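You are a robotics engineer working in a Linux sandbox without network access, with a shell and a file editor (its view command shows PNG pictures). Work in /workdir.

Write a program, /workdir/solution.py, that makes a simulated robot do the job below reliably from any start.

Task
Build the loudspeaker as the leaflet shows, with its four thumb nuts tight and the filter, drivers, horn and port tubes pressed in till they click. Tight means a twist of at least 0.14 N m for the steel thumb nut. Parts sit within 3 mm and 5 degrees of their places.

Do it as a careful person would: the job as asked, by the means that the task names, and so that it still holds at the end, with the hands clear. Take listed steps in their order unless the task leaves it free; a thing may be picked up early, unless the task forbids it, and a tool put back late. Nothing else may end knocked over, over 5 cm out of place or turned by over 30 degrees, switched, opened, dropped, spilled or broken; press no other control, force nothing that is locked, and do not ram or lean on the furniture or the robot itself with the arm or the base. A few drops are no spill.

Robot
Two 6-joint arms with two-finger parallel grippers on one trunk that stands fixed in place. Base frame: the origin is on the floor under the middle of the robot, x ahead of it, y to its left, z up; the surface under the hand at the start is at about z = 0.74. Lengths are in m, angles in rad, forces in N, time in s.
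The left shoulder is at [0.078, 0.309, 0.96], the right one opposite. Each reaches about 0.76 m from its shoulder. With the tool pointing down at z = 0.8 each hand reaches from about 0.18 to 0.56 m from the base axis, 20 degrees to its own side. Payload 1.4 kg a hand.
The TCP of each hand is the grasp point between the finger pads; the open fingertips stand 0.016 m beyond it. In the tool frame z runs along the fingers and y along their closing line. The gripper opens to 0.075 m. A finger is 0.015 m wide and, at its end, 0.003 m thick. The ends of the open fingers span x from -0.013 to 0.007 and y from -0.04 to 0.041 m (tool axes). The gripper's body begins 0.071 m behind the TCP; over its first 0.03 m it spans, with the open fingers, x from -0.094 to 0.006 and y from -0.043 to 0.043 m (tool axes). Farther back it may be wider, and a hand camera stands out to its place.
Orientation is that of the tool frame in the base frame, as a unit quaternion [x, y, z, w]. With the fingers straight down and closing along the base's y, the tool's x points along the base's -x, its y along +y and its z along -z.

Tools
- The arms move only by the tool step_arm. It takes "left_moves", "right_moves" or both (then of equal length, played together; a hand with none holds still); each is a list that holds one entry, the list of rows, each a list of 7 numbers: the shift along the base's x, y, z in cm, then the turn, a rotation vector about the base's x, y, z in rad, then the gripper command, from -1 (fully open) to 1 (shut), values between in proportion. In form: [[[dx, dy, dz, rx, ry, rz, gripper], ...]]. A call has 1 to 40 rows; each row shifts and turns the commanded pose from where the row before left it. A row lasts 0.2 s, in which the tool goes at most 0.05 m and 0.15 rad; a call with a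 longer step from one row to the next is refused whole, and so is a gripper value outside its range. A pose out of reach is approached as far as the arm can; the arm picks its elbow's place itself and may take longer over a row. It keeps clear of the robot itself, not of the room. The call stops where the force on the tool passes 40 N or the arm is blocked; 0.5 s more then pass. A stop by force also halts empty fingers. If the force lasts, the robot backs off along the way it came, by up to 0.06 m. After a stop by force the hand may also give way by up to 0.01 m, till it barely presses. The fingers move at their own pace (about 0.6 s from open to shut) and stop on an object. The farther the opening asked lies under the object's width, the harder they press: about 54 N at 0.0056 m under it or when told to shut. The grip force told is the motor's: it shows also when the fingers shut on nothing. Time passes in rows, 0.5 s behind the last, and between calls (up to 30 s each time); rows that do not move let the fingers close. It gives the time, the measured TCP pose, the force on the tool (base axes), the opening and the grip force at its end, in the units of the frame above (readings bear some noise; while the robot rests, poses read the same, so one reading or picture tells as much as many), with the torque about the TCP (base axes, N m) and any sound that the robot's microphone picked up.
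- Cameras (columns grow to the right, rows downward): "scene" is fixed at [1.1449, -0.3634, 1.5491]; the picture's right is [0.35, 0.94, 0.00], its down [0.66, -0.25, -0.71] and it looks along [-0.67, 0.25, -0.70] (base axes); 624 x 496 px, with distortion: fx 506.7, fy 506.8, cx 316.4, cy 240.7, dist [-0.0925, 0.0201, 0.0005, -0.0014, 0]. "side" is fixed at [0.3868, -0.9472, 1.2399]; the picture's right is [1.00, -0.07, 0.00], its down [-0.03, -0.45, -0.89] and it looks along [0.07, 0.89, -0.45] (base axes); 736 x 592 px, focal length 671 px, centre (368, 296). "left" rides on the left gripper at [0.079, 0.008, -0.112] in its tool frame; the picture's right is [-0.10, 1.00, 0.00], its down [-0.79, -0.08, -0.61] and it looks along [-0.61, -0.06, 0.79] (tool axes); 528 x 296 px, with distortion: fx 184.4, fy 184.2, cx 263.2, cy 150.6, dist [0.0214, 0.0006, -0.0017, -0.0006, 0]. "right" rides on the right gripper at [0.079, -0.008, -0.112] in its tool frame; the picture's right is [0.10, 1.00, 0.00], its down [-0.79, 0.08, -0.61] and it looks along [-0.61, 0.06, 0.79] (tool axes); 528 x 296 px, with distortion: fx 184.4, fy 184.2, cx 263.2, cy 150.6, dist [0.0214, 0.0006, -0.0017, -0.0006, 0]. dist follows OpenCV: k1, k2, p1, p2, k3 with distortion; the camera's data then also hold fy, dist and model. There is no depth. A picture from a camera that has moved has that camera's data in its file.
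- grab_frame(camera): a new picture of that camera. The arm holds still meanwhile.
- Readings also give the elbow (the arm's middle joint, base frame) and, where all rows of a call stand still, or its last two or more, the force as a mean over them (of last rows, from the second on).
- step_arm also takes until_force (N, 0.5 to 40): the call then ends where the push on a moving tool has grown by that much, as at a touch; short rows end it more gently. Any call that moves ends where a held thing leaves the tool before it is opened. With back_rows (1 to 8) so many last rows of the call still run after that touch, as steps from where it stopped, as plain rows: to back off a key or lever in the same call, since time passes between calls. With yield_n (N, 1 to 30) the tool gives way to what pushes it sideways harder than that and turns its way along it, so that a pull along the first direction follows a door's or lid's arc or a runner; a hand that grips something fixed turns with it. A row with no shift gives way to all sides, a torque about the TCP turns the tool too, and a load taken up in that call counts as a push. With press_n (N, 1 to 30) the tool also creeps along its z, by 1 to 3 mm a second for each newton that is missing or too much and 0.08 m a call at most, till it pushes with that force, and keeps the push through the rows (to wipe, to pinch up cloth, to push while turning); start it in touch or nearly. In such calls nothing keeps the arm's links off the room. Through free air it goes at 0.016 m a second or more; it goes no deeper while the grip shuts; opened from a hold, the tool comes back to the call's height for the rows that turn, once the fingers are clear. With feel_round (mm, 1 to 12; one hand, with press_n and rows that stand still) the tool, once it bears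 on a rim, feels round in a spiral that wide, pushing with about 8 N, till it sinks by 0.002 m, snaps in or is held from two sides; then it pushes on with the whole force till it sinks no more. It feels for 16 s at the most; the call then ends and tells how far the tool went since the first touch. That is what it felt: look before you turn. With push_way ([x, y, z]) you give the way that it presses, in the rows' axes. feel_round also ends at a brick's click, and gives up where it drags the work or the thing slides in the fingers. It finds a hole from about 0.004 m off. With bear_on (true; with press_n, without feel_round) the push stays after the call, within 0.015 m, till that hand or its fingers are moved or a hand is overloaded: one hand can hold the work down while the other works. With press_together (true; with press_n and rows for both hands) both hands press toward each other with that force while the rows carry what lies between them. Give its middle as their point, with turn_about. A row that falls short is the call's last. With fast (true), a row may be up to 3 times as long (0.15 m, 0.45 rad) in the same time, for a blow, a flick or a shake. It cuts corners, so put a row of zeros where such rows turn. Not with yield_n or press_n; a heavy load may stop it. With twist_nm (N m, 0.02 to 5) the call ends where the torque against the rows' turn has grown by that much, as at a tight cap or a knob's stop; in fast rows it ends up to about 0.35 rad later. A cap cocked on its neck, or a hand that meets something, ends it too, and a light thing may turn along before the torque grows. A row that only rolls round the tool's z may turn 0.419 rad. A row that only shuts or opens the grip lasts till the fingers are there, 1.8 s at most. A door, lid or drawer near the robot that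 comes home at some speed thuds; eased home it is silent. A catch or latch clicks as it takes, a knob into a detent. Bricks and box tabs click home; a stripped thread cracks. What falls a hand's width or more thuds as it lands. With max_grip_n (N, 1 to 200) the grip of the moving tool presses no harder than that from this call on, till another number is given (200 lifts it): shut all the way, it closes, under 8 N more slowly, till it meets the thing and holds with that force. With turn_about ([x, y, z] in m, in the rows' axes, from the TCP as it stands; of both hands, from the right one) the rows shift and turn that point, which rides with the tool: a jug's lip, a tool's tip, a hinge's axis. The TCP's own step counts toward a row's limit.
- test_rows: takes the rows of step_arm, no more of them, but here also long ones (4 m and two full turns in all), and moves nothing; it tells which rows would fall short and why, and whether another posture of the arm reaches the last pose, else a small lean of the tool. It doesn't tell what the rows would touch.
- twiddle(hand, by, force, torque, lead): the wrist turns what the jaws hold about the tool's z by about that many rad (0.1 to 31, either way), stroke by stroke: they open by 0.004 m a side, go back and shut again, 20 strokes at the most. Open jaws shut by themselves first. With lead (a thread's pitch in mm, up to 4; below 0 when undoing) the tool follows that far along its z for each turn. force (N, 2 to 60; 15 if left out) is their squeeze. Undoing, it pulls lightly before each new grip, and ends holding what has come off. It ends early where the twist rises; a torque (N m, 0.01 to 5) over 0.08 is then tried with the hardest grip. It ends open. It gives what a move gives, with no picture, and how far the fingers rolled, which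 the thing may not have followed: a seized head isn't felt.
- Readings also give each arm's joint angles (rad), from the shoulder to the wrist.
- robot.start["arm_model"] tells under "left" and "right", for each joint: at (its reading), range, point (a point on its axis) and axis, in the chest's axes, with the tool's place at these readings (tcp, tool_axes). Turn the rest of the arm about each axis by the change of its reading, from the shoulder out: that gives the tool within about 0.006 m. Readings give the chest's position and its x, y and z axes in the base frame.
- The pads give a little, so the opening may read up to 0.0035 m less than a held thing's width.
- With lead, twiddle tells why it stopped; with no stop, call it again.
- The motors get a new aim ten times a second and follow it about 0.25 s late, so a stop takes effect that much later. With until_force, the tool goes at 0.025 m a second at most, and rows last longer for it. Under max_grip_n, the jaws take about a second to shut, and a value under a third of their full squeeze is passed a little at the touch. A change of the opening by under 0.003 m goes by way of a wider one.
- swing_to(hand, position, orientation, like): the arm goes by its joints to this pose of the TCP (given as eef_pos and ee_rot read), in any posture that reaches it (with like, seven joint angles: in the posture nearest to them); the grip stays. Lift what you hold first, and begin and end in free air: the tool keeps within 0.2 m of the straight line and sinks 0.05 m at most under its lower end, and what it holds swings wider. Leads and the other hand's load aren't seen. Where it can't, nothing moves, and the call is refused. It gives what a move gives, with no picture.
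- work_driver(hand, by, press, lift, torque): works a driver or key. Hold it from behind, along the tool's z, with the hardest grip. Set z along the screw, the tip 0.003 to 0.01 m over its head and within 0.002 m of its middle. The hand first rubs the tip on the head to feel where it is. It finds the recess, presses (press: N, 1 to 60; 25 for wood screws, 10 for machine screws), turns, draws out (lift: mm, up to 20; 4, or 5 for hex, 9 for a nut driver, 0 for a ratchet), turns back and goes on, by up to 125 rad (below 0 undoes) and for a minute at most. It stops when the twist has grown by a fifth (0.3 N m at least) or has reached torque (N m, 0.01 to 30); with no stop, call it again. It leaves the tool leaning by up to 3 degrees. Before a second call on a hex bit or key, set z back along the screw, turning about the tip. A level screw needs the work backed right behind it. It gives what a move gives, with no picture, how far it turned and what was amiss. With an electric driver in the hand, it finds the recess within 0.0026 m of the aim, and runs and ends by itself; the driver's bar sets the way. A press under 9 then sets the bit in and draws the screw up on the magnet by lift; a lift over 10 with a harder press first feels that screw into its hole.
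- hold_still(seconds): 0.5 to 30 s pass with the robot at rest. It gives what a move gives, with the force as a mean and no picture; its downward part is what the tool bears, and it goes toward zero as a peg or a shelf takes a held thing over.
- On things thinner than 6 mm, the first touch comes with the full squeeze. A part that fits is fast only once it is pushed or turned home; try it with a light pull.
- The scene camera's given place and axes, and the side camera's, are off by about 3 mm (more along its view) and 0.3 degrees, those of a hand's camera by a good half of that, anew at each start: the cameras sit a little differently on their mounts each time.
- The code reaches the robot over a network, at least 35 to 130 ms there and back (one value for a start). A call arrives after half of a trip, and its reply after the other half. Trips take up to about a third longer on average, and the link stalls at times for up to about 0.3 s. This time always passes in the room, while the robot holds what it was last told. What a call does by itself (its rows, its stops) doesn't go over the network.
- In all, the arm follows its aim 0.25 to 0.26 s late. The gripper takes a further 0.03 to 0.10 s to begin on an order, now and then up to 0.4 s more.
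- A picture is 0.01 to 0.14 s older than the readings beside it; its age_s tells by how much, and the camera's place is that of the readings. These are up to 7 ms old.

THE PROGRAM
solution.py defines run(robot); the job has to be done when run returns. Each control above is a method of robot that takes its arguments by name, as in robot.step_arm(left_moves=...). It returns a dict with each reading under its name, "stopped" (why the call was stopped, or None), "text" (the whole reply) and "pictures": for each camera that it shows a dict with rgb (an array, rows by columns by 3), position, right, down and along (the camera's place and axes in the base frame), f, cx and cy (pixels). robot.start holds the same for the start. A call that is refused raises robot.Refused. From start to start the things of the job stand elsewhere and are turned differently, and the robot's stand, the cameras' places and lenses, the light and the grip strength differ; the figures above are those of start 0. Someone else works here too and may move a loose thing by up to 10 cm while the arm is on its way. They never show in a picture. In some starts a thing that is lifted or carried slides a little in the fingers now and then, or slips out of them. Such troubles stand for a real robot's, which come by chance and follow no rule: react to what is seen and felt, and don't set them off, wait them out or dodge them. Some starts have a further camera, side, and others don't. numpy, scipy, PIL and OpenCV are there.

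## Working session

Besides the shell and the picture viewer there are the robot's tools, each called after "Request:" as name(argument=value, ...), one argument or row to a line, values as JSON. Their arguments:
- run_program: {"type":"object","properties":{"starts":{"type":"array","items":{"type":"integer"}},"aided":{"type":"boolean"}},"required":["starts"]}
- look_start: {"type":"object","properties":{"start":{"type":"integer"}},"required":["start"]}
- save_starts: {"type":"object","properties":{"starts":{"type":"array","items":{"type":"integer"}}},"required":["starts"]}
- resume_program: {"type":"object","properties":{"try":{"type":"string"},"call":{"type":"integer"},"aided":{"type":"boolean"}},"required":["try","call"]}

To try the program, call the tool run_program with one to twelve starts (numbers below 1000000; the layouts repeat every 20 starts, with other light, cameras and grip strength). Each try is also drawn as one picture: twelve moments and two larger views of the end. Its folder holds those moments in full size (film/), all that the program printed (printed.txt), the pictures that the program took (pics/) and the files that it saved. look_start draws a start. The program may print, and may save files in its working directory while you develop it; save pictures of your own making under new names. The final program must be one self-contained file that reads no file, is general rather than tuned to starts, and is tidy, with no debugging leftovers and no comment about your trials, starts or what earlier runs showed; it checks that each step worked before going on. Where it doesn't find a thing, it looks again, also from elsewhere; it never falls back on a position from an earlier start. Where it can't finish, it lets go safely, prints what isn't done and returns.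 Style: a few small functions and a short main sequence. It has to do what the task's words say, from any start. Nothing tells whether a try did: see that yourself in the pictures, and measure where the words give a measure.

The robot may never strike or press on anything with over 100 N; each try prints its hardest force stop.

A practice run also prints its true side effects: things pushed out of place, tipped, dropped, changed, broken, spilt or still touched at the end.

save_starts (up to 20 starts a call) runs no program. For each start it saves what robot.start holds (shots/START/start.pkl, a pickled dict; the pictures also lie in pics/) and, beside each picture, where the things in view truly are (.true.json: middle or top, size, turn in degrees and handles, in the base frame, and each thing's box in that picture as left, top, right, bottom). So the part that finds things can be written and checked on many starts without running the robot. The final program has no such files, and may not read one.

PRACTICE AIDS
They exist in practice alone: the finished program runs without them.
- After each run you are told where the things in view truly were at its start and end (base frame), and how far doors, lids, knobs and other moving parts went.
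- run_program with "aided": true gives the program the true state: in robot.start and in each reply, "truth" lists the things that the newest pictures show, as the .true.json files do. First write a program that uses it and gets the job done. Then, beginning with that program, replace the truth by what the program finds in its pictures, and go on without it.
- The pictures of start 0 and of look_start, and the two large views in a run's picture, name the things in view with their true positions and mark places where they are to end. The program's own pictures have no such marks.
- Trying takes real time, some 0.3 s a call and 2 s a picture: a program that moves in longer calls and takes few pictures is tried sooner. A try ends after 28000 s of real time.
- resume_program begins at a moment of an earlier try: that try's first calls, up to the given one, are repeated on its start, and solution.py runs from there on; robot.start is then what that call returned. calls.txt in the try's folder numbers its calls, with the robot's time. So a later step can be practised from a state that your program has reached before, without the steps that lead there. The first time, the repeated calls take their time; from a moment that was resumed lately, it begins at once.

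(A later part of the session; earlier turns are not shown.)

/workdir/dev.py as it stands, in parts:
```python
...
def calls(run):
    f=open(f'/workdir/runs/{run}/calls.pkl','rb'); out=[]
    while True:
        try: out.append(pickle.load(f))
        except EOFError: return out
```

```bash
cd /workdir; cat src/e_bench.py src/f_plan.py dev.py exp.py feas.py ov.py solution.py; cat old/exp007.py
```

```text
# ---------------------------------------------------------------- what lies on the bench

TABLE, TRAY = 0.74, 0.748
SURE, LOOSE = spread(0.3, 0.2, 0.05, 0.2), spread(2, 1.5, 1.5, 2)


class Bench:
    """The two arms and the things that stand about."""

    def __init__(self, robot):
        self.robot, self.belief, self.things = robot, Belief(), []
        self.arms = self.left, self.right = [Arm(robot, side, self.belief) for side in ('left', 'right')]

    def put(self, thing, deviations):
        if thing not in self.things:
            self.things.append(thing)
        self.belief.reset(thing, deviations)
        return thing

    def named(self, name):
        return [thing for thing in self.things if thing.name == name]

    def room(self, pose, opening, without=None):
        """How much room the hand has to spare at a pose."""
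        balls = hand_balls(opening)
        points = apply(pose, balls[:, :3])
        gaps = [t.shape.distance(t.pose, points) for t in self.things if t is not without and size(t.pose[:3, 3] - pose[:3, 3]) < 0.4]
        return (np.min(gaps + [points[:, 2] - TABLE], axis=0) - balls[:, 3]).min()

    def look(self, arm, view=None):
        """Takes a picture and corrects the arm's errors and the things' poses by it."""
        view = view or arm.snap()
        seen = np.bincount(Marks(view, self.things).owner, minlength=len(self.things))
        things = [thing for thing, count in zip(self.things, seen) if count > 3]
        others = [t for t in self.things if t not in things] + ([Thing(arm.held.name, arm.pose @ arm.hold)] if arm.held else [])
        view.match = {}
        if not things:
            return view
        link, prior = self.belief.link(arm, arm.camera_link(), things), [view.pose] + [t.pose for t in things]
        noise = np.r_[spread(0.3, 0.3, 0.06, 0.06), np.tile(spread(0.25, 0.25, 0.08, 0.08), len(things))]

        def attempt(cov):
            doubt = link @ cov @ link.T + np.diag(noise ** 2)
            unsure, view.pose = np.sqrt(np.diag(doubt)[3:6].max()), prior[0]
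            if unsure > 0.01:
                view.pose = best_aim(view, things, min(3 * unsure, 0.13), apply(arm.pose, (0, 0, -0.2)))
            copies = [Thing(t.name, t.pose, t.shape) for t in things]
            return fit(view, copies, doubt, (7, 4, 2.5) if unsure > 0.007 else (5, 2.5), others, prior), doubt

        best, doubt = attempt(self.belief.cov)
        if best.match()[0] < 0.82 * arm.usual_match and best.match()[1] > 150:
            wider, drift = self.belief.cov.copy(), self.belief.slots[arm][DRIFT]
            wider[drift, drift] += (3 * WANDER) ** 2
            marks, wider_doubt = attempt(wider)
            if marks.match()[0] > best.match()[0] + 0.08:
                best, doubt, self.belief.cov = marks, wider_doubt, wider
        view.match, view.marks = {t: best.match(i) for i, t in enumerate(things)}, best
        if best.match()[0] > 0.6 * arm.usual_match:
            self.belief.learn(link, doubt, best)
        if best.match()[1] > 400:
            arm.usual_match += (0.5 if best.match()[0] > arm.usual_match else 0.05) * (best.match()[0] - arm.usual_match)
        view.pose = arm.pose @ arm.camera
        return view

    def look_at_held(self, arm, view):
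        """Finds how the part sits in the fingers. Between the pads it can only slide and swivel."""
        view_pose, view.pose = view.pose, arm.camera
        others = [Thing(t.name, inverse(arm.pose) @ t.pose, t.shape) for t in self.things]
        swivel = np.r_[np.cross((0, 1, 0), arm.hold[:3, 3] - TIP), 0, 1, 0]
        sag = np.r_[arm.pose[2, :3], 0, 0, 0]
        best = None
        for slide, turned in ((1.2, 1.2), (5, 7)):
            ways = np.vstack([np.diag(spread(0.5, 0.5, 0.5, 0.5)), sag * slide * MM, swivel * turned * DEG, np.eye(6)[0] * slide * MM / 3])
            part = Thing(arm.held.name, arm.hold)
            marks = fit(view, [part], block_diag(np.eye(6) * 1e-10, ways.T @ ways), (slide + 4, 4, 2.5), others, [arm.camera, arm.grasped])
            if best is None or marks.match()[0] > best[0].match()[0] + 0.08:
                best = marks, part.pose, slide
        marks, pose, slide = best
        view.pose, view.held_marks = view_pose, marks
        if marks.match()[0] > 0.65 * arm.usual_match and marks.match()[1] > 10:
            arm.hold = pose
            if slide > 2:
                arm.grasped = pose
        return marks.match()[0]
# ---------------------------------------------------------------- choosing how to hold a part

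@dataclass
class Kind:
    """How a kind of part is gripped and set in; lengths in mm."""
    width: float          # between the pads
    level: float          # of the fingertips above its foot
    folds: int            # how many turns about the upright look alike
    rise: float           # how far it is lifted to clear its seat
    spare: float = 8      # between each pad and the part when the hand comes down
    yaws: tuple = (0,)    # the ways that the hand may lean
    across: float = 0     # where the pads' middle lies along the part's x
    shifts: tuple = (3,)  # how far the fingertips may stand back from its middle
    rolls: tuple = (0,)
    squeeze: float = 200


KINDS = {'filter': Kind(35.5, 11, 2, 75),
         'brace': Kind(5.5, 54, 2, 72, 11, (90,), rolls=(0, 5, 10, 14, 17, 20, 23, 26)),
         'pad': Kind(50.3, 8, 2, 75, 7, (90,), shifts=(3, 15, 25, 33), rolls=(0, 3, 6, 9, 12)),
         'baffle': Kind(60.5, -4, 1, 24, 6.5, (90, -90), -34.7),
         'nut': Kind(21, 4, 24, 14, 7),
         'driver': Kind(53.5, 38.5, 24, 42, 7),
         'horn': Kind(49.5, 38.5, 4, 42, 7),
         'port': Kind(31.5, 38, 24, 42, 7)}
LEANS = (12, 18, 6, 23, 0, 27, 31, 34, 37, 40, 43)


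def grip_on(kind, yaw, lean, shift, roll=0.0):
    """The tool's pose in the part's frame."""
    tip = flat(kind.across * MM, 0, kind.level * MM, yaw * DEG)
    return tip @ grip_pose((-shift * MM, 0, 0), 0, lean * DEG, roll * DEG)


def fitness(bench, arm, pose, opening, rise, without):
    """From 1 down to 0 or less: how well the arm can come straight down to a pose."""
    ease = arm.ease([pose, raised(pose, rise)]) / 0.05
    return min(ease, 1) if ease <= 0 else min(ease, bench.room(pose, opening, without) / 0.002, 1)


def best_stance(bench, arm, place, kind, grip, rolls, opening, rise, without):
    """The best of the ways to hold a part at that place with that grip: its worth, the part's pose and the tool's."""
    best, bearing = (0, place, None), arm.bearing(place[:3, 3])
    turns = [place @ flat(0, 0, 0, k * 2 * np.pi / kind.folds) for k in range(kind.folds)]
    facing = [np.cos(yaw_of(pose) + grip[0] * DEG - bearing) for pose in turns]
    ways = [(1 - 0.02 * roll - 0.1 * (1 - cos), pose, roll * np.sign(np.sin(yaw_of(pose) + grip[0] * DEG - bearing)))
            for roll in rolls for pose, cos in zip(turns, facing) if cos > -0.5]
    for worth, pose, roll in sorted(ways, key=lambda way: -way[0]):
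        if worth > best[0]:
            tool = pose @ grip_on(kind, *grip, roll)
            best = max(best, (worth * fitness(bench, arm, tool, opening, rise, without), pose, tool), key=lambda way: way[0])
    return best


@dataclass
class Plan:
    worth: float
    grip: np.ndarray      # the tool's pose in the part's frame while it is carried
    source: np.ndarray    # the part's pose, turned as it is to be taken
    take: np.ndarray      # the tool's pose in the part's frame as it is taken
    spin: np.ndarray      # the part's pose in the frame of its goal


def plan_move(bench, arm, part, goal, rise):
    """How the arm can best take the part and set it down at the goal; None if it can't."""
    kind, best = KINDS[part.name], None
    grips = [(1 - 0.015 * i - 0.004 * shift, (yaw, lean, shift)) for i, lean in enumerate(LEANS) for yaw in kind.yaws for shift in kind.shifts]
    for worth, grip in sorted(grips, key=lambda g: -g[0]):
        least = best.worth if best else 0.02
        if worth <= least:
            break
        rolls = kind.rolls[:3] if part.name == 'pad' else (0,)
        there, pose, tool = best_stance(bench, arm, goal, kind, grip, rolls, (kind.width + 5) * MM, rise, part)
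        if worth * there > least:
            here, source, take = best_stance(bench, arm, part.pose, kind, grip, kind.rolls, (kind.width + 2 * kind.spare) * MM, 0.01, part)
            if worth * there * here > least:
                carried = grip_on(kind, *grip)
                best = Plan(worth * there * here, carried, source, inverse(source) @ take, inverse(goal) @ tool @ inverse(carried))
    return best
"""development harness: loads src/*.py into one namespace, logs calls, checkpoints"""
import glob,os,pickle,sys,time,json,traceback
os.environ.setdefault('OMP_NUM_THREADS','1'); os.environ.setdefault('OPENBLAS_NUM_THREADS','1')
for _f in sorted(glob.glob('/workdir/src/*.py')): exec(compile(open(_f).read(),_f,'exec'))
cv2.setNumThreads(1)
np.set_printoptions(precision=1,suppress=True,linewidth=200)
from PIL import Image
KIND={'plywood speaker cabinet':'cabinet','plywood brace':'brace','felt pad':'pad','speaker baffle':'baffle','filter module':'filter','steel thumb nut':'nut','cone driver':'driver','treble horn':'horn'}
LOG=[None]
def log(*a):
    if LOG[0] is None: LOG[0]=open('log.txt','a')
    print(*a,file=LOG[0],flush=True)
class Spy:
    def __init__(s,robot,n=0):
        s.r=robot; s.start=robot.start; s.Refused=robot.Refused; s.n=n; s.truth=robot.start.get('truth'); s.f=open('calls.pkl','wb'); s.last=robot.start
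        pickle.dump(('start',{},robot.start),s.f)
    def __getstate__(s): return {}
    def __getattr__(s,name):
        if name.startswith('_'): raise AttributeError(name)
        def call(**k):
            try: r=getattr(s.r,name)(**k)
            except s.Refused as e: log('REFUSED',name,e); raise
            s.n+=1; pickle.dump((name,k,dict(r)),s.f); s.f.flush()
            if r.get('truth'): s.truth=r['truth']
            if 'clock' in r:
                s.last=r
                extra=[l for l in r['text'].split('\n') if l.split(':')[0] not in r or not any(l.startswith(p) for p in ('left','right','clock','chest'))]
                extra=[l for l in extra if l.strip() and not l.startswith('truth')]
                opt={a:b for a,b in k.items() if 'moves' not in a}
                if extra or r['stopped']: log(f'  #{s.n} t={r["clock"]} {name} {opt} stopped={r["stopped"]} |',' | '.join(extra)[:600])
            return r
        return call
def truth_things(T):
    out=[Thing(KIND[t['name']],flat(*t['centre'][:2],t['foot_top_z'][0],(t['yaw']+90)*DEG)) for t in T if t['name'] in KIND]
    g=lambda n:[t for t in out if t.name==n]
    h=g('horn')[0].pose; f=g('filter')[0].pose
    out+=[Thing('left tray',h@flat(-.1,0,-.008)),Thing('right tray',f@flat(.02,.059,-.008))]+[Thing('port',h@flat(0,y,0)) for y in (.07,-.07)]
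    return out
def from_truth(b,T):
    for t in truth_things(T): b.put(t,spread(2 if 'tray' in t.name else .6,.2,.05,.5))
def overlay(view,k=3):
    im=cv2.resize(view.image.clip(0,255).astype(np.uint8),None,fx=k,fy=k,interpolation=cv2.INTER_CUBIC)
    for name,good in (('marks',(0,255,0)),('held_marks',(0,255,255))):
        m=getattr(view,name,None)
        if m is None: continue
        for p,t in zip(m.pixels,m.trust): cv2.circle(im,tuple(int(v) for v in ((p+.5)*k-.5)*16),14,good if t>.5 else (255,0,0),-1,cv2.LINE_AA,4)
    return im[::-1,::-1]
def show(spy,view,name=''):
    os.makedirs('ov',exist_ok=True); Image.fromarray(overlay(view,2)).save(f'ov/{spy.n:04d}{name}.jpg',quality=90)
def checkpoint(spy,state,name):
    pickle.dump((spy.n,state),open(f'ck_{name}.pkl','wb')); log(f'== checkpoint {name} at call {spy.n} t={spy.last.get("clock")}')
def restore(robot,path):
    n,b=pickle.load(open(path,'rb')); spy=Spy(robot,n); b.left.robot=b.right.robot=spy; return spy,b
def mm(t): t=np.asarray(t); return np.r_[t[:3]*1000,t[3:]/DEG]
def calls(run):
    f=open(f'/workdir/runs/{run}/calls.pkl','rb'); out=[]
    while True:
        try: out.append(pickle.load(f))
        except EOFError: return out
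from dev import *
def look(b,a,tag='',held=True):
    v=b.look(a); s=''
    if a.held and held: old=a.hold; m=b.look_at_held(a,v); s=f'held {m:.2f} {mm(twist_to(old,a.hold))}'
    log(f'#{a.robot.n} look {tag}', '%.2f %.0f'%v.marks.match() if v.match else '', mm(v.marks.moved[:6]) if v.match else '',s); show(a.robot,v,tag); return v
def rel(a,goal,tag=''):
    log(f'#{a.robot.n} {tag} err',mm(twist_to(goal,a.pose)),'w %.1f'%(a.width*1e3),'F',a.force,'M',a.moment*10)
def prel(a,seat,tag=''):
    e=twist_to(seat,a.pose@a.hold); R=seat[:3,:3]
    log(f'#{a.robot.n} {tag} part',mm(np.r_[e[:3]@R,e[3:]@R]),'w %.1f'%(a.width*1e3),'F',a.force,'M',a.moment*10); return e
def survey(b,a):
    k=1 if a.side=='left' else -1
    for p,y,l in (((.42,.2*k,.93),-k*25,10),((.45,.33*k,.9),k*10,15),((.42,.1*k,.9),-k*60,10)):
        a.travel(grip_pose(p,y*DEG,l*DEG),.93); v=a.snap(); a.find_fingers(v); b.look(a,v); log('survey',v.marks.match(),mm(v.marks.moved[:6]))
def pick(b,a,t,G,opening,hover=.035,height=.88,lift=.04,**kw):
    a.opening=opening
    a.travel(a.above(t.pose@G,(t.pose@G)[2,3]+hover),height); look(b,a,'hover')
    a.move(raised(t.pose@G,.0),.012); look(b,a,'at'); rel(a,t.pose@G,'arrive'); a.settle(t.pose@G,.0015,2); rel(a,t.pose@G,'settled')
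    before=inverse(a.pose)@t.pose; a.grip(0,**kw); rel(a,t.pose@G,'shut')
    ideal=inverse(G); a.hold=nudged(ideal,twist_to(ideal,before)*[1,0,1,0,1,0]); a.held=t; b.things.remove(t)
    if lift: a.move(a.above(a.pose,a.pose[2,3]+lift),.012); look(b,a,'lifted'); log('hold vs ideal',mm(twist_to(ideal,a.hold)),a.width)
def begin(robot,arms=('right',)):
    spy=Spy(robot); b=Bench(spy); from_truth(b,robot.start['truth'])
    for h in arms: survey(b,getattr(b,h))
    return spy,b
def true(spy,name): log('TRUE',name,[(t['centre'],t['yaw'],t['tilt']) for t in spy.truth if KIND.get(t['name'])==name])
def release(b,a,opening,up=.05):
    t=a.held; t.pose=a.pose@a.hold; a.grip(opening); a.held=None; b.put(t,spread(2,2,2,2)); a.move(a.above(a.pose,a.pose[2,3]+up),.015)
def lean_on(a,parts,force,point=(0,0,0),**kw):
    """parts: poses of the held part; force down in N"""
    path,q=[],a.aim
    for p in parts:
        q=a.solve(p@inverse(a.hold),q)
        if q is None: raise Trouble('reach')
        path.append(q)
    F=np.broadcast_to(force,len(path))
    return a.play(path,[a.strain_for(q,apply(a.hold,point),(0,0,-f)) for q,f in zip(path,F)],free=False,**kw)
def wiggle(a,seat,rim,inside,force=1.5,radii=(2,3,4,5,6,7,8),yaw=0,aspect=(1,1)):
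    top=raised(seat,rim)
    lean_on(a,[raised(top,.002),top,top,top],[0,0,force/2,force]); e=prel(a,seat,'touch')
    for r in radii:
        if e[2]<inside: return True
        ang=np.arange(1,9)*np.pi/4
        lean_on(a,[top@flat(r*MM*np.cos(t)*aspect[0],r*MM*np.sin(t)*aspect[1],0,yaw*r*np.sin(2*t+r)) for t in ang],force); e=prel(a,seat,f'wig {r}')
    return e[2]<inside
def press(a,seat,forces,point=(0,0,0)):
    last=1.5
    for f in forces:
        r=lean_on(a,[seat]*3,[(last+f)/2,f,f],point); last=f; prel(a,seat,f'press {f}')
        if 'click' in r['text']: break
    lean_on(a,[seat]*3,[last/2,0,0],point); prel(a,seat,'eased')
def best(a,cands,places,need=.04):
    for G in cands:
        if a.ease([p@G for p in places])>need: return G
    raise Trouble('no grip')
def rebegin(robot,run,n,arms=('right',),skip=()):
    """fresh bench at a resumed moment"""
    spy=Spy(robot,n); now=robot.start; C=calls(run); spy.start=C[0][2]; b=Bench(spy); T={}
    for t in truth_things(spy.start['truth']):
        if t.name not in skip: b.put(t,spread(2 if 'tray' in t.name else .8,.2,.05,.5))
    for a in (b.left,b.right): a.read(now); a.aim=a.joints
    return spy,b
from dev import *
from lib_dev import load,truth
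import sys
SE={'filter':[flat(0,0,.012)],'brace':[flat(0,y,.012,np.pi/2) for y in (.032,-.032)],'pad':[flat(0,y,.012) for y in (.106,-.106)],'baffle':[flat(0,0,.078)],
'nut':[flat(x,y,.087) for x,y in ((.046,.181),(-.046,.181),(.046,-.181),(-.046,-.181))],'driver':[flat(.016,y,.051) for y in (-.125,-.063,.063,.125)],'horn':[flat(.016,0,.051)],'port':[flat(-.036,y,.051) for y in (-.094,.094)]}
def desc(part,p):
    if p is None: return '--'
    return '%.2f/%d/r%d/%d'%(p.worth,round(np.degrees(np.arccos(min(1,-p.grip[2,2])))),np.degrees(abs(np.arcsin(p.take[2,1]))),np.degrees(np.arccos(min(1,p.spin[2,2]))))
for s in map(int,sys.argv[1:]):
    r=type('R',(),{})(); r.start=load(s); b=Bench(r); from_truth(b,truth(s)); cab=b.named('cabinet')[0]; cab.shape=cabinet_shape(); relay=b.named('baffle')[0].pose@flat(0,.08,-.016); t0=time.time()
    out=f'{s} cab {np.round(cab.pose[:2,3]*1e3)} {yaw_of(cab.pose)/DEG:.0f}: '
    for name,seats in SE.items():
        out+='\n   '+name
        for part,seat in zip(sorted(b.named(name),key=lambda t:t.pose[0,3]),seats):
            K=KINDS[name]; rise=min(K.rise,45 if name in('pad','filter') else 99)*MM; first=b.left if part.pose[1,3]>0 else b.right; second=b.right if first is b.left else b.left
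            p=plan_move(b,first,part,cab.pose@seat,rise); out+='  '+desc(part,p)
            if p is None or p.worth<.7:
              if name in('nut','driver','horn','port'):
                out+='('+desc(part,plan_move(b,first,part,relay,.01)); part.pose=relay; out+=' > '+desc(part,plan_move(b,second,part,cab.pose@seat,rise))+')'
            b.things.remove(part); cab.shape.fitted.append((part.shape,seat))
    print(out,'  %.1fs'%(time.time()-t0))
import sys,glob
from lib_dev import *
run=sys.argv[1]; fs=[sorted(glob.glob(f'runs/{run}/ov/{int(n):04d}*'))[0] for n in sys.argv[2:]]
ims=[lab(np.array(Image.open(f)),f.split('/')[-1]) for f in fs]
g=grid(ims,2 if len(ims)<=6 else 3)
k=min(1,1600/g.shape[1]); save('a',cv2.resize(g,None,fx=k,fy=k,interpolation=cv2.INTER_AREA))
import sys,os; sys.path.insert(0,'/workdir')
from exp import *
def run(robot):
  spy,b=rebegin(robot,'007_start5',31)
  try:
    a=b.right; cab=b.named('cabinet')[0]; baf=b.named('baffle')[0]; baf.pose=cab.pose@flat(0,0,.078); survey(b,a)
    t=b.named('nut')[0]; G=grip_pose((-.0035,0,.0035),0,0)
    pick(b,a,t,G,.04)
    bear=a.bearing(apply(cab.pose,(-.046,-.181,0)))
    at=lambda h,y: cab.pose@flat(-.046,-.181,.087+h,y*DEG)
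    log([(y,round(a.ease([at(0,y)@G,at(.02,y)@G]),2)) for y in range(-120,130,20)])
    a.travel(at(.02,90)@inverse(a.hold),.87); look(b,a); a.move(at(.012,90)@inverse(a.hold)); look(b,a); prel(a,at(0,90),'over')
    checkpoint(spy,b,'over')
    wiggle(a,at(0,90),.008,.005,1.5,radii=(2,3,4)); look(b,a); true(spy,'nut'); h=prel(a,at(0,90))[2]
    for i in range(12):
        ys=np.linspace(90,-80,22)
        for seg in (ys[:11],ys[10:]):
            lean_on(a,[at(h,y) for y in seg]+[at(h,seg[-1])],2); e=prel(a,at(0,seg[-1]),f'stroke {i}')
        h=max(e[2],0)
        if i<2:
            lean_on(a,[at(h,-80)]*3,-2); prel(a,at(0,-80),'pull'); lean_on(a,[at(h,-80)]*3,0.5)
            look(b,a); true(spy,'nut')
        if abs(a.moment[2])>.3: break
        a.opening=.032; lean_on(a,[at(h,-80)]*3,0)
        lean_on(a,[at(h,y) for y in ys[::-1]]+[at(h,90)],0); a.grip(0)
    release(b,a,.035); look(b,a); true(spy,'nut')
  except Exception: log(traceback.format_exc())
import sys,os; sys.path.insert(0,'/workdir')
from exp import *
def filt(spy,b):
    a=b.right; t=b.named('filter')[0]; cab=b.named('cabinet')[0]; G=grip_pose((-.002,0,.010),0,26*DEG)
    pick(b,a,t,G,.06)
    at=lambda h: cab.pose@flat(0,0,.012+h)
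    a.travel(at(.075)@inverse(a.hold),.88); look(b,a)
    a.move(at(.011)@inverse(a.hold),.015); look(b,a,held=False); prel(a,at(0),'over'); a.move(at(.009)@inverse(a.hold)); prel(a,at(0),'over')
    checkpoint(spy,b,'over')
    wiggle(a,at(0),.005,.003); look(b,a,held=False); true(spy,'filter'); prel(a,at(0))
    press(a,at(0),(4,7,10,14,18,23,28))
    release(b,a,.044,.11); look(b,a,'done'); log(mm(twist_to(at(0),t.pose))); true(spy,'filter'); true(spy,'cabinet')
def brace(spy,b,force,order):
    a=b.right; cab=b.named('cabinet')[0]
    for t,y in list(zip(sorted(b.named('brace'),key=lambda t:t.pose[0,3]),(.032,-.032)))[::order]:
        for roll in range(0,40,1):
            G=grip_pose((0,.0,.055),-90*DEG,28*DEG,-roll*DEG)
            if a.ease([t.pose@G,raised(t.pose@G,.008)])>.02: break
        log('roll',roll)
        pick(b,a,t,G,.03,lift=0,max_grip_n=force)
        P=a.pose_at(a.aim)
        for h in (.006,.012,.018,.024,.03):
            a.play(a.line(a.above(P,P[2,3]+h))*2,free=False); rel(a,P,f'up {h}')
        a.move(a.above(P,P[2,3]+.05),.01); a.grip(0,max_grip_n=200); rel(a,P,'lifted')
        a.hold=inverse(grip_pose((0,.0,.055),-90*DEG,28*DEG)); v=a.snap(); log(b.look_at_held(a,v,3,5)); show(spy,v); true(spy,'brace')
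        at=lambda h: cab.pose@flat(0,y,.012+h,90*DEG)
        a.travel(a.above(at(.08)@inverse(a.hold),0),.91); look(b,a); prel(a,at(0),'over')
        a.move(a.above(at(.071)@inverse(a.hold),0)); look(b,a); prel(a,at(0),'over')
        checkpoint(spy,b,'over%d'%(y*1e3))
        wiggle(a,at(0),.066,.063,1.2)
        for h in (.056,.052,.048,.04,.025,.01,0,-.004): lean_on(a,[at(h)]*3,.5); prel(a,at(0),f'down {h}')
        release(b,a,.014,.06); look(b,a,'done'); log(mm(twist_to(at(0),t.pose))); true(spy,'brace'); true(spy,'cabinet')
def pads(spy,b):
    a=b.right; cab=b.named('cabinet')[0]
    for t,y in zip(sorted(b.named('pad'),key=lambda t:t.pose[0,3]),(.106,-.106)):
        at=lambda h: cab.pose@flat(0,y,.012+h)
        C=[grip_pose((0,o*MM,.008),90*DEG,l*DEG,r*DEG) for o,l,r in ((0,15,0),(0,25,0),(-10,30,0),(-20,33,0),(-25,35,3),(-30,38,5),(-35,40,7))]
        k=[i for i,G in enumerate(C) if a.ease([at(0)@G,at(.08)@G])>.02][0]; G=C[k]; log('cand',k)
        for flip in (0,np.pi):
            if a.ease([t.pose@flat(0,0,0,flip)@G])>.02: t.pose=t.pose@flat(0,0,0,flip); break
        else: log('no pad grip'); continue
        pick(b,a,t,G,.07,max_grip_n=20)
        a.travel(at(.08)@inverse(a.hold),.88); look(b,a); prel(a,at(0),'over')
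        a.move(at(.012)@inverse(a.hold),.012); look(b,a); prel(a,at(0),'low')
        a.move(at(.001)@inverse(a.hold),.012); prel(a,at(0),'low')
        release(b,a,.056,.1); look(b,a,'done'); log(mm(twist_to(at(0),t.pose))); true(spy,'pad'); true(spy,'cabinet')
def baffle(spy,b):
    a=b.right; cab=b.named('cabinet')[0]; t=b.named('baffle')[0]
    at=lambda h: cab.pose@flat(0,0,.078+h)
    G=grip_pose((-.0347,0,-.004),90*DEG,20*DEG)
    pick(b,a,t,G,.073,lift=.03); true(spy,'baffle')
    a.travel(at(.035)@inverse(a.hold),(at(.035)@inverse(a.hold))[2,3],.02); look(b,a); prel(a,at(0),'over'); true(spy,'baffle')
    a.move(at(.023)@inverse(a.hold)); look(b,a); prel(a,at(0),'over'); a.move(at(.021)@inverse(a.hold));prel(a,at(0),'over'); true(spy,'baffle')
    checkpoint(spy,b,'over')
    wiggle(a,at(0),.017,.012,1.5,yaw=.0015); look(b,a); true(spy,'baffle')
    for h in (.012,.006,0,-.003): lean_on(a,[at(h)]*3,.5); prel(a,at(0),f'down {h}')
    release(b,a,.07,.06); look(b,a,'done'); log(mm(twist_to(at(0),t.pose))); true(spy,'baffle'); true(spy,'cabinet')
    checkpoint(spy,b,'on')
def run(robot):
    n=int(os.getcwd().split('start')[-1]); spy,b=begin(robot)
    try:
        if n in (0,1): filt(spy,b)
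        if n==2: brace(spy,b,10,1)
        if n==3: brace(spy,b,10,-1)
        if n==4: pads(spy,b)
        if n in (5,6): baffle(spy,b)
    except Exception: log(traceback.format_exc())
```

View /workdir/start0/pics/000_scene.png

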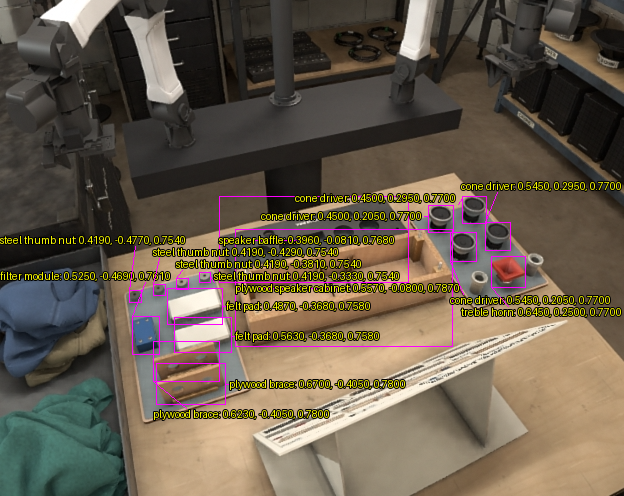

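```bash
cd /workdir; ls v runs; cat lib_dev.py; ls runs/007_start4 runs/007_start4/ov; cat runs/007_start4/log.txt
```

```text
runs:
002_start0
003_start0
003_start10
003_start15
003_start4
004_start2
004_start5
005_start1
005_start3
006_start0
006_start1
006_start2
006_start3
007_start0
007_start1
007_start2
007_start3
007_start4
007_start5
007_start6
008_start1
008_start7
008_start8
008_start9
009_start0
010_start5

v:
a.png
b.png
c.png
m0.png
m1.png
p2.png
p3.png
p4.png
import pickle, json, numpy as np, cv2
from PIL import Image
def load(i): return pickle.load(open(f'/workdir/shots/{i}/start.pkl','rb'))
def truth(i):
    out=[]
    import glob
    for f in sorted(glob.glob(f'/workdir/shots/{i}/pics/*.true.json')):
        for t in json.load(open(f))['things']:
            if not any(o['name']==t['name'] and o['centre']==t['centre'] for o in out): out.append(t)
    return out
def up(img,k): return cv2.resize(img,None,fx=k,fy=k,interpolation=cv2.INTER_CUBIC)
def save(n,img): Image.fromarray(img).save(f'/workdir/v/{n}.png')
def pics(run):
    L=pickle.load(open(f'/workdir/runs/{run}/log.pkl','rb'))
    return L[0][2],[(k['camera'],r['pictures'][k['camera']],r['state']) for n,k,r in L if n=='grab_frame']
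def grid(ims,cols):
    ims=list(ims)
    H=max(i.shape[0] for i in ims); W=max(i.shape[1] for i in ims)
    ims=[np.pad(i,((0,H-i.shape[0]),(0,W-i.shape[1]),(0,0))) for i in ims]
    while len(ims)%cols: ims.append(ims[0]*0)
    return np.vstack([np.hstack(ims[j:j+cols]) for j in range(0,len(ims),cols)])
def lab(im,t):
    im=im.copy(); cv2.putText(im,str(t),(4,16),0,0.55,(255,255,0),1); return im
def Kmat(p): return np.array([[p['f'],0,p['cx']],[0,p.get('fy',p['f']),p['cy']],[0,0,1]])
def undist(p):
    return cv2.undistort(p['rgb'],Kmat(p),np.array(p['dist'],float)) if 'dist' in p else p['rgb']
def ray(p,uv):
    uv=np.atleast_2d(np.array(uv,float))
    n=cv2.undistortPoints(uv[:,None],Kmat(p),np.array(p.get('dist',[0]*5),float))[:,0]
    return n[:,:1]*p['right']+n[:,1:]*p['down']+p['along']
def proj(p,X):
    R=np.array([p['right'],p['down'],p['along']]); c=(np.atleast_2d(X)-p['position'])@R.T
    x,y=c[:,0]/c[:,2],c[:,1]/c[:,2]; k1,k2,p1,p2,k3=p.get('dist',[0]*5); r=x*x+y*y; g=1+k1*r+k2*r*r
    return np.c_[p['f']*(x*g+2*p1*x*y+p2*(r+2*x*x))+p['cx'],p.get('fy',p['f'])*(y*g+p1*(r+2*y*y)+2*p2*x*y)+p['cy']]
def tri(obs):
    A=np.zeros((3,3)); b=np.zeros(3)
    for p,uv in obs:
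        d=ray(p,uv)[0]; d/=np.linalg.norm(d); M=np.eye(3)-np.outer(d,d); A+=M; b+=M@p['position']
    return np.linalg.solve(A,b)
def onz(p,uv,z):
    d=ray(p,uv); return p['position']+d*((z-p['position'][2])/d[:,2:])
runs/007_start4:
calls.pkl
calls.txt
film
film.png
log.txt
ov
pics
printed.txt
solution.py

runs/007_start4/ov:
0008hover.jpg
0010at.jpg
0013lifted.jpg
0016.jpg
0018.jpg
0022done.jpg
0025hover.jpg
0027at.jpg
0032lifted.jpg
0035.jpg
0037.jpg
0041done.jpg
survey (0.7640451266238207, 1491.5140611408533) [-6.1  6.9  2.4 -0.1 -2.1 -2.7]
survey (0.7928426705263197, 1054.854736824961) [-0.6 -2.2 -0.2  0.1 -0.2  0.1]
survey (0.7957764529397849, 754.0510082296261) [-1.4  0.9 -0.5 -0.2 -0.  -0. ]
cand 5
#8 look hover 0.72 549 [ 0.  -0.8 -1.4  0.4  0.  -0.1] 
#10 look at 0.70 265 [ 0.1 -0.4  0.3  0.2 -0.3 -0.2] 
#10 arrive err [ 0.7 -0.7 -0.4  0.2  0.  -0.4] w 70.3 F [-0.1  0.   0.5] M [0.2 0.2 0.2]
#10 settled err [ 0.7 -0.7 -0.4  0.2  0.  -0.4] w 70.3 F [-0.1  0.   0.5] M [0.2 0.2 0.2]
#11 shut err [-0.7 -1.4 -3.4 -0.1 -0.1 -0.3] w 50.3 F [-1.5 -0.1  1.7] M [ 0.   0.2 -0.1]
#13 look lifted 0.72 474 [ 0.2 -0.6 -0.5  0.   0.1  0.1] held 0.72 [-4.5  0.  -2.1  0.2 -2.2 -0.2]
hold vs ideal [-4.3  0.  -2.8  0.2 -2.4 -0.2] 0.0503
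#16 look  0.70 496 [-3.4 -0.9 -1.1 -0.4 -0.1  0.1] held 0.81 [-2.2  0.2  0.5  0.2 -0.8 -0.1]
#16 over part [-5.5  1.5 79.3  0.2  0.3  0.2] w 50.2 F [-5.7 -2.8  0.2] M [ 0.5 -0.1 -0.5]
#18 look  0.64 261 [-0.7  1.1  0.5 -0.4 -0.2  0. ] held 0.66 [-0.2 -0.1  1.7  0.2 -0.7  0.1]
#18 low part [ 0.5  2.4 15.   0.4 -0.7  0.2] w 50.2 F [1.  0.8 1.2] M [ 0.4  0.5 -0.1]
#19 low part [ 1.7  1.2  1.7  0.3 -0.5  0.1] w 50.2 F [-11.2  -4.1   1.5] M [ 1.3  0.2 -0.1]
#22 look done 0.71 741 [-0.7 -0.7 -1.8 -0.1  0.1 -0. ] 
[ 2.  -1.7 -1.  -2.  -1.2  1.1]
TRUE pad [([0.563, -0.368, 0.758], -90.0, 0), ([0.556, 0.028, 0.762], 96.0, 0)]
TRUE cabinet [([0.559, -0.07, 0.787], -85.0, 0)]
cand 4
#25 look hover 0.71 522 [-0.9  0.9 -0.2  0.3 -0.   0. ] 
#27 look at 0.56 69 [ 0.4 -0.4 -0.3 -0.1 -0.2 -0.1] 
#27 arrive err [ 1.5 -0.   1.6 -0.2 -0.4 -0.3] w 70.0 F [ 0.  -0.7  1.4] M [ 0.3  0.6 -0.1]
#29 settled err [-1.9 -0.  -2.3 -0.   0.3  0.1] w 70.0 F [-3.2 -0.9 -0.6] M [-0.2 -0.5 -0.1]
#30 shut err [-0.3  0.7  0.9 -0.  -0.   0.2] w 49.8 F [11.3  0.4 -0.7] M [ 0.3  0.5 -0.4]
#32 look lifted 0.70 438 [-0.2 -0.2  0.2  0.1  0.  -0.3] held 0.62 [ 0.1  0.3  1.5  0.5 -2.4  0.3]
hold vs ideal [-1.2  0.3 -0.4  0.5 -2.4  0.3] 0.0498
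#35 look  0.59 623 [ 1.4  1.5  0.   0.5 -0.2  0.3] held 0.35 [0. 0. 0. 0. 0. 0.]
#35 over part [  3.1   8.  121.2   2.   -1.7  -0.7] w 49.7 F [-6.7 -1.2  8.3] M [-3.4  2.5 -0.3]
#37 look  0.42 173 [ 0.1 -0.1  0.4  0.5 -0.2 -0. ] held 0.00 [0. 0. 0. 0. 0. 0.]
#37 low part [ 2.4 30.4  9.3  4.3  0.4  2.7] w 49.5 F [-7.7  5.7  3.9] M [-2.1 -3.2 -1.6]
#38 low part [ 3.4 26.3  5.2  3.2 -1.   2.5] w 49.5 F [2.4 8.5 3.4] M [-2.4 -2.6 -0.2]
#41 look done 0.64 695 [ 0.2  0.5  2.6 -0.2 -0.3  0. ] 
[-1.3 27.3  6.8  3.5  0.3  2.7]
TRUE pad [([0.568, -0.212, 0.762], -86.0, 180), ([0.554, 0.023, 0.762], 96.0, 0)]
TRUE cabinet [([0.557, -0.075, 0.787], -86.0, 0)]
```

View /workdir/shots/4/pics/000_scene.png

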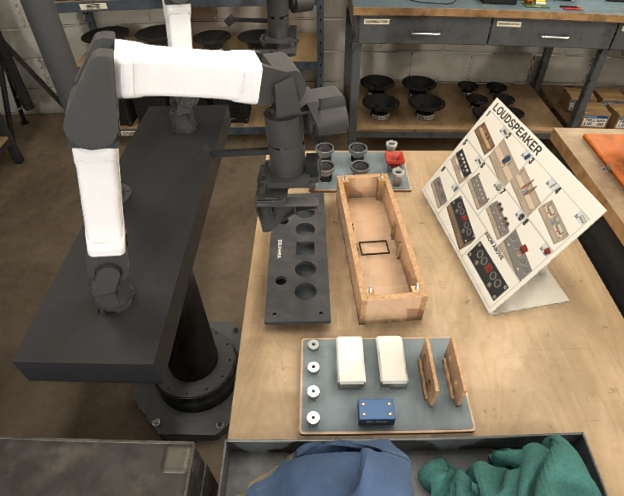

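```bash
cd /workdir; python ov.py 007_start4 16 18 22 25; python - <<'E'
from dev import *
C=calls('007_start4')
for i,(n,k,r) in enumerate(C):
    if r.get('truth'):
        print(i,n,[(t['name'][:12],t['centre'],t['yaw']) for t in r['truth'] if 'cabinet' in t['name'] or 'pad' in t['name']])
E
```

```text
0 start [('plywood spea', [0.559, -0.07, 0.787], -85.0), ('felt pad', [0.563, -0.368, 0.758], -90.0), ('felt pad', [0.487, -0.368, 0.758], -90.0)]
1 step_arm [('plywood spea', [0.559, -0.07, 0.787], -85.0), ('felt pad', [0.563, -0.368, 0.758], -90.0), ('felt pad', [0.487, -0.368, 0.758], -90.0)]
2 grab_frame [('plywood spea', [0.559, -0.07, 0.787], -85.0), ('felt pad', [0.563, -0.368, 0.758], -90.0), ('felt pad', [0.487, -0.368, 0.758], -90.0)]
3 step_arm [('plywood spea', [0.559, -0.07, 0.787], -85.0), ('felt pad', [0.563, -0.368, 0.758], -90.0), ('felt pad', [0.487, -0.368, 0.758], -90.0)]
4 grab_frame [('plywood spea', [0.559, -0.07, 0.787], -85.0), ('felt pad', [0.563, -0.368, 0.758], -90.0), ('felt pad', [0.487, -0.368, 0.758], -90.0)]
5 step_arm [('plywood spea', [0.559, -0.07, 0.787], -85.0), ('felt pad', [0.563, -0.368, 0.758], -90.0), ('felt pad', [0.487, -0.368, 0.758], -90.0)]
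6 grab_frame [('plywood spea', [0.559, -0.07, 0.787], -85.0), ('felt pad', [0.563, -0.368, 0.758], -90.0), ('felt pad', [0.487, -0.368, 0.758], -90.0)]
7 step_arm [('plywood spea', [0.559, -0.07, 0.787], -85.0), ('felt pad', [0.563, -0.368, 0.758], -90.0), ('felt pad', [0.487, -0.368, 0.758], -90.0)]
8 grab_frame [('plywood spea', [0.559, -0.07, 0.787], -85.0), ('felt pad', [0.563, -0.368, 0.758], -90.0), ('felt pad', [0.487, -0.368, 0.758], -90.0)]
9 step_arm [('plywood spea', [0.559, -0.07, 0.787], -85.0), ('felt pad', [0.563, -0.368, 0.758], -90.0), ('felt pad', [0.487, -0.368, 0.758], -90.0)]
10 grab_frame [('plywood spea', [0.559, -0.07, 0.787], -85.0), ('felt pad', [0.563, -0.368, 0.758], -90.0), ('felt pad', [0.487, -0.368, 0.758], -90.0)]
11 step_arm [('plywood spea', [0.559, -0.07, 0.787], -85.0), ('felt pad', [0.563, -0.368, 0.758], -90.0), ('felt pad', [0.487, -0.368, 0.758], -90.0)]
12 step_arm [('plywood spea', [0.559, -0.07, 0.787], -85.0), ('felt pad', [0.563, -0.368, 0.758], -90.0), ('felt pad', [0.487, -0.369, 0.797], -90.0)]
13 grab_frame [('plywood spea', [0.559, -0.07, 0.787], -85.0), ('felt pad', [0.563, -0.368, 0.758], -90.0), ('felt pad', [0.487, -0.369, 0.797], -90.0)]
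14 step_arm [('plywood spea', [0.559, -0.07, 0.787], -85.0), ('felt pad', [0.563, -0.368, 0.758], -90.0), ('felt pad', [0.542, -0.003, 0.861], 83.0)]
15 step_arm [('plywood spea', [0.559, -0.07, 0.787], -85.0), ('felt pad', [0.563, -0.368, 0.758], -90.0), ('felt pad', [0.544, 0.031, 0.841], 95.0)]
16 grab_frame [('plywood spea', [0.559, -0.07, 0.787], -85.0), ('felt pad', [0.563, -0.368, 0.758], -90.0), ('felt pad', [0.544, 0.031, 0.841], 95.0)]
17 step_arm [('plywood spea', [0.559, -0.07, 0.787], -85.0), ('felt pad', [0.563, -0.368, 0.758], -90.0), ('felt pad', [0.551, 0.031, 0.778], 95.0)]
18 grab_frame [('plywood spea', [0.559, -0.07, 0.787], -85.0), ('felt pad', [0.563, -0.368, 0.758], -90.0), ('felt pad', [0.551, 0.031, 0.778], 95.0)]
19 step_arm [('plywood spea', [0.559, -0.07, 0.787], -85.0), ('felt pad', [0.563, -0.368, 0.758], -90.0), ('felt pad', [0.553, 0.028, 0.765], 95.0)]
20 step_arm [('plywood spea', [0.559, -0.07, 0.787], -85.0), ('felt pad', [0.563, -0.368, 0.758], -90.0), ('felt pad', [0.556, 0.028, 0.762], 96.0)]
21 step_arm [('plywood spea', [0.559, -0.07, 0.787], -85.0), ('felt pad', [0.563, -0.368, 0.758], -90.0), ('felt pad', [0.556, 0.028, 0.762], 96.0)]
22 grab_frame [('plywood spea', [0.559, -0.07, 0.787], -85.0), ('felt pad', [0.563, -0.368, 0.758], -90.0), ('felt pad', [0.556, 0.028, 0.762], 96.0)]
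23 step_arm [('plywood spea', [0.559, -0.07, 0.787], -85.0), ('felt pad', [0.563, -0.368, 0.758], -90.0), ('felt pad', [0.556, 0.028, 0.762], 96.0)]
24 step_arm [('plywood spea', [0.559, -0.07, 0.787], -85.0), ('felt pad', [0.563, -0.368, 0.758], -90.0), ('felt pad', [0.556, 0.028, 0.762], 96.0)]
25 grab_frame [('plywood spea', [0.559, -0.07, 0.787], -85.0), ('felt pad', [0.563, -0.368, 0.758], -90.0), ('felt pad', [0.556, 0.028, 0.762], 96.0)]
26 step_arm [('plywood spea', [0.559, -0.07, 0.787], -85.0), ('felt pad', [0.563, -0.368, 0.758], -90.0), ('felt pad', [0.556, 0.028, 0.762], 96.0)]
27 grab_frame [('plywood spea', [0.559, -0.07, 0.787], -85.0), ('felt pad', [0.563, -0.368, 0.758], -90.0), ('felt pad', [0.556, 0.028, 0.762], 96.0)]
28 step_arm [('plywood spea', [0.559, -0.07, 0.787], -85.0), ('felt pad', [0.563, -0.368, 0.758], -90.0), ('felt pad', [0.556, 0.028, 0.762], 96.0)]
29 step_arm [('plywood spea', [0.559, -0.07, 0.787], -85.0), ('felt pad', [0.563, -0.368, 0.758], -90.0), ('felt pad', [0.556, 0.028, 0.762], 96.0)]
30 step_arm [('plywood spea', [0.559, -0.07, 0.787], -85.0), ('felt pad', [0.562, -0.368, 0.758], -89.0), ('felt pad', [0.556, 0.028, 0.762], 96.0)]
31 step_arm [('plywood spea', [0.559, -0.07, 0.787], -85.0), ('felt pad', [0.562, -0.368, 0.798], -89.0), ('felt pad', [0.556, 0.028, 0.762], 96.0)]
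32 grab_frame [('plywood spea', [0.559, -0.07, 0.787], -85.0), ('felt pad', [0.562, -0.368, 0.798], -89.0), ('felt pad', [0.556, 0.028, 0.762], 96.0)]
33 step_arm [('plywood spea', [0.556, -0.048, 0.787], -86.0), ('felt pad', [0.561, -0.29, 0.856], 63.0), ('felt pad', [0.554, 0.049, 0.762], 96.0)]
34 step_arm [('plywood spea', [0.556, -0.048, 0.787], -86.0), ('felt pad', [0.574, -0.22, 0.867], -77.0), ('felt pad', [0.554, 0.049, 0.762], 96.0)]
35 grab_frame [('plywood spea', [0.556, -0.048, 0.787], -86.0), ('felt pad', [0.574, -0.219, 0.867], -77.0), ('felt pad', [0.554, 0.049, 0.762], 96.0)]
36 step_arm [('plywood spea', [0.556, -0.068, 0.787], -86.0), ('felt pad', [0.573, -0.203, 0.808], -83.0), ('felt pad', [0.554, 0.029, 0.762], 96.0)]
37 grab_frame [('plywood spea', [0.556, -0.068, 0.787], -86.0), ('felt pad', [0.573, -0.203, 0.808], -83.0), ('felt pad', [0.554, 0.029, 0.762], 96.0)]
38 step_arm [('plywood spea', [0.556, -0.069, 0.787], -86.0), ('felt pad', [0.573, -0.205, 0.807], -84.0), ('felt pad', [0.554, 0.028, 0.762], 96.0)]
39 step_arm [('plywood spea', [0.557, -0.071, 0.787], -86.0), ('felt pad', [0.569, -0.207, 0.762], -85.0), ('felt pad', [0.554, 0.026, 0.762], 96.0)]
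40 step_arm [('plywood spea', [0.557, -0.075, 0.787], -86.0), ('felt pad', [0.568, -0.212, 0.762], -86.0), ('felt pad', [0.554, 0.023, 0.762], 96.0)]
41 grab_frame [('plywood spea', [0.557, -0.075, 0.787], -86.0), ('felt pad', [0.568, -0.212, 0.762], -86.0), ('felt pad', [0.554, 0.023, 0.762], 96.0)]
```

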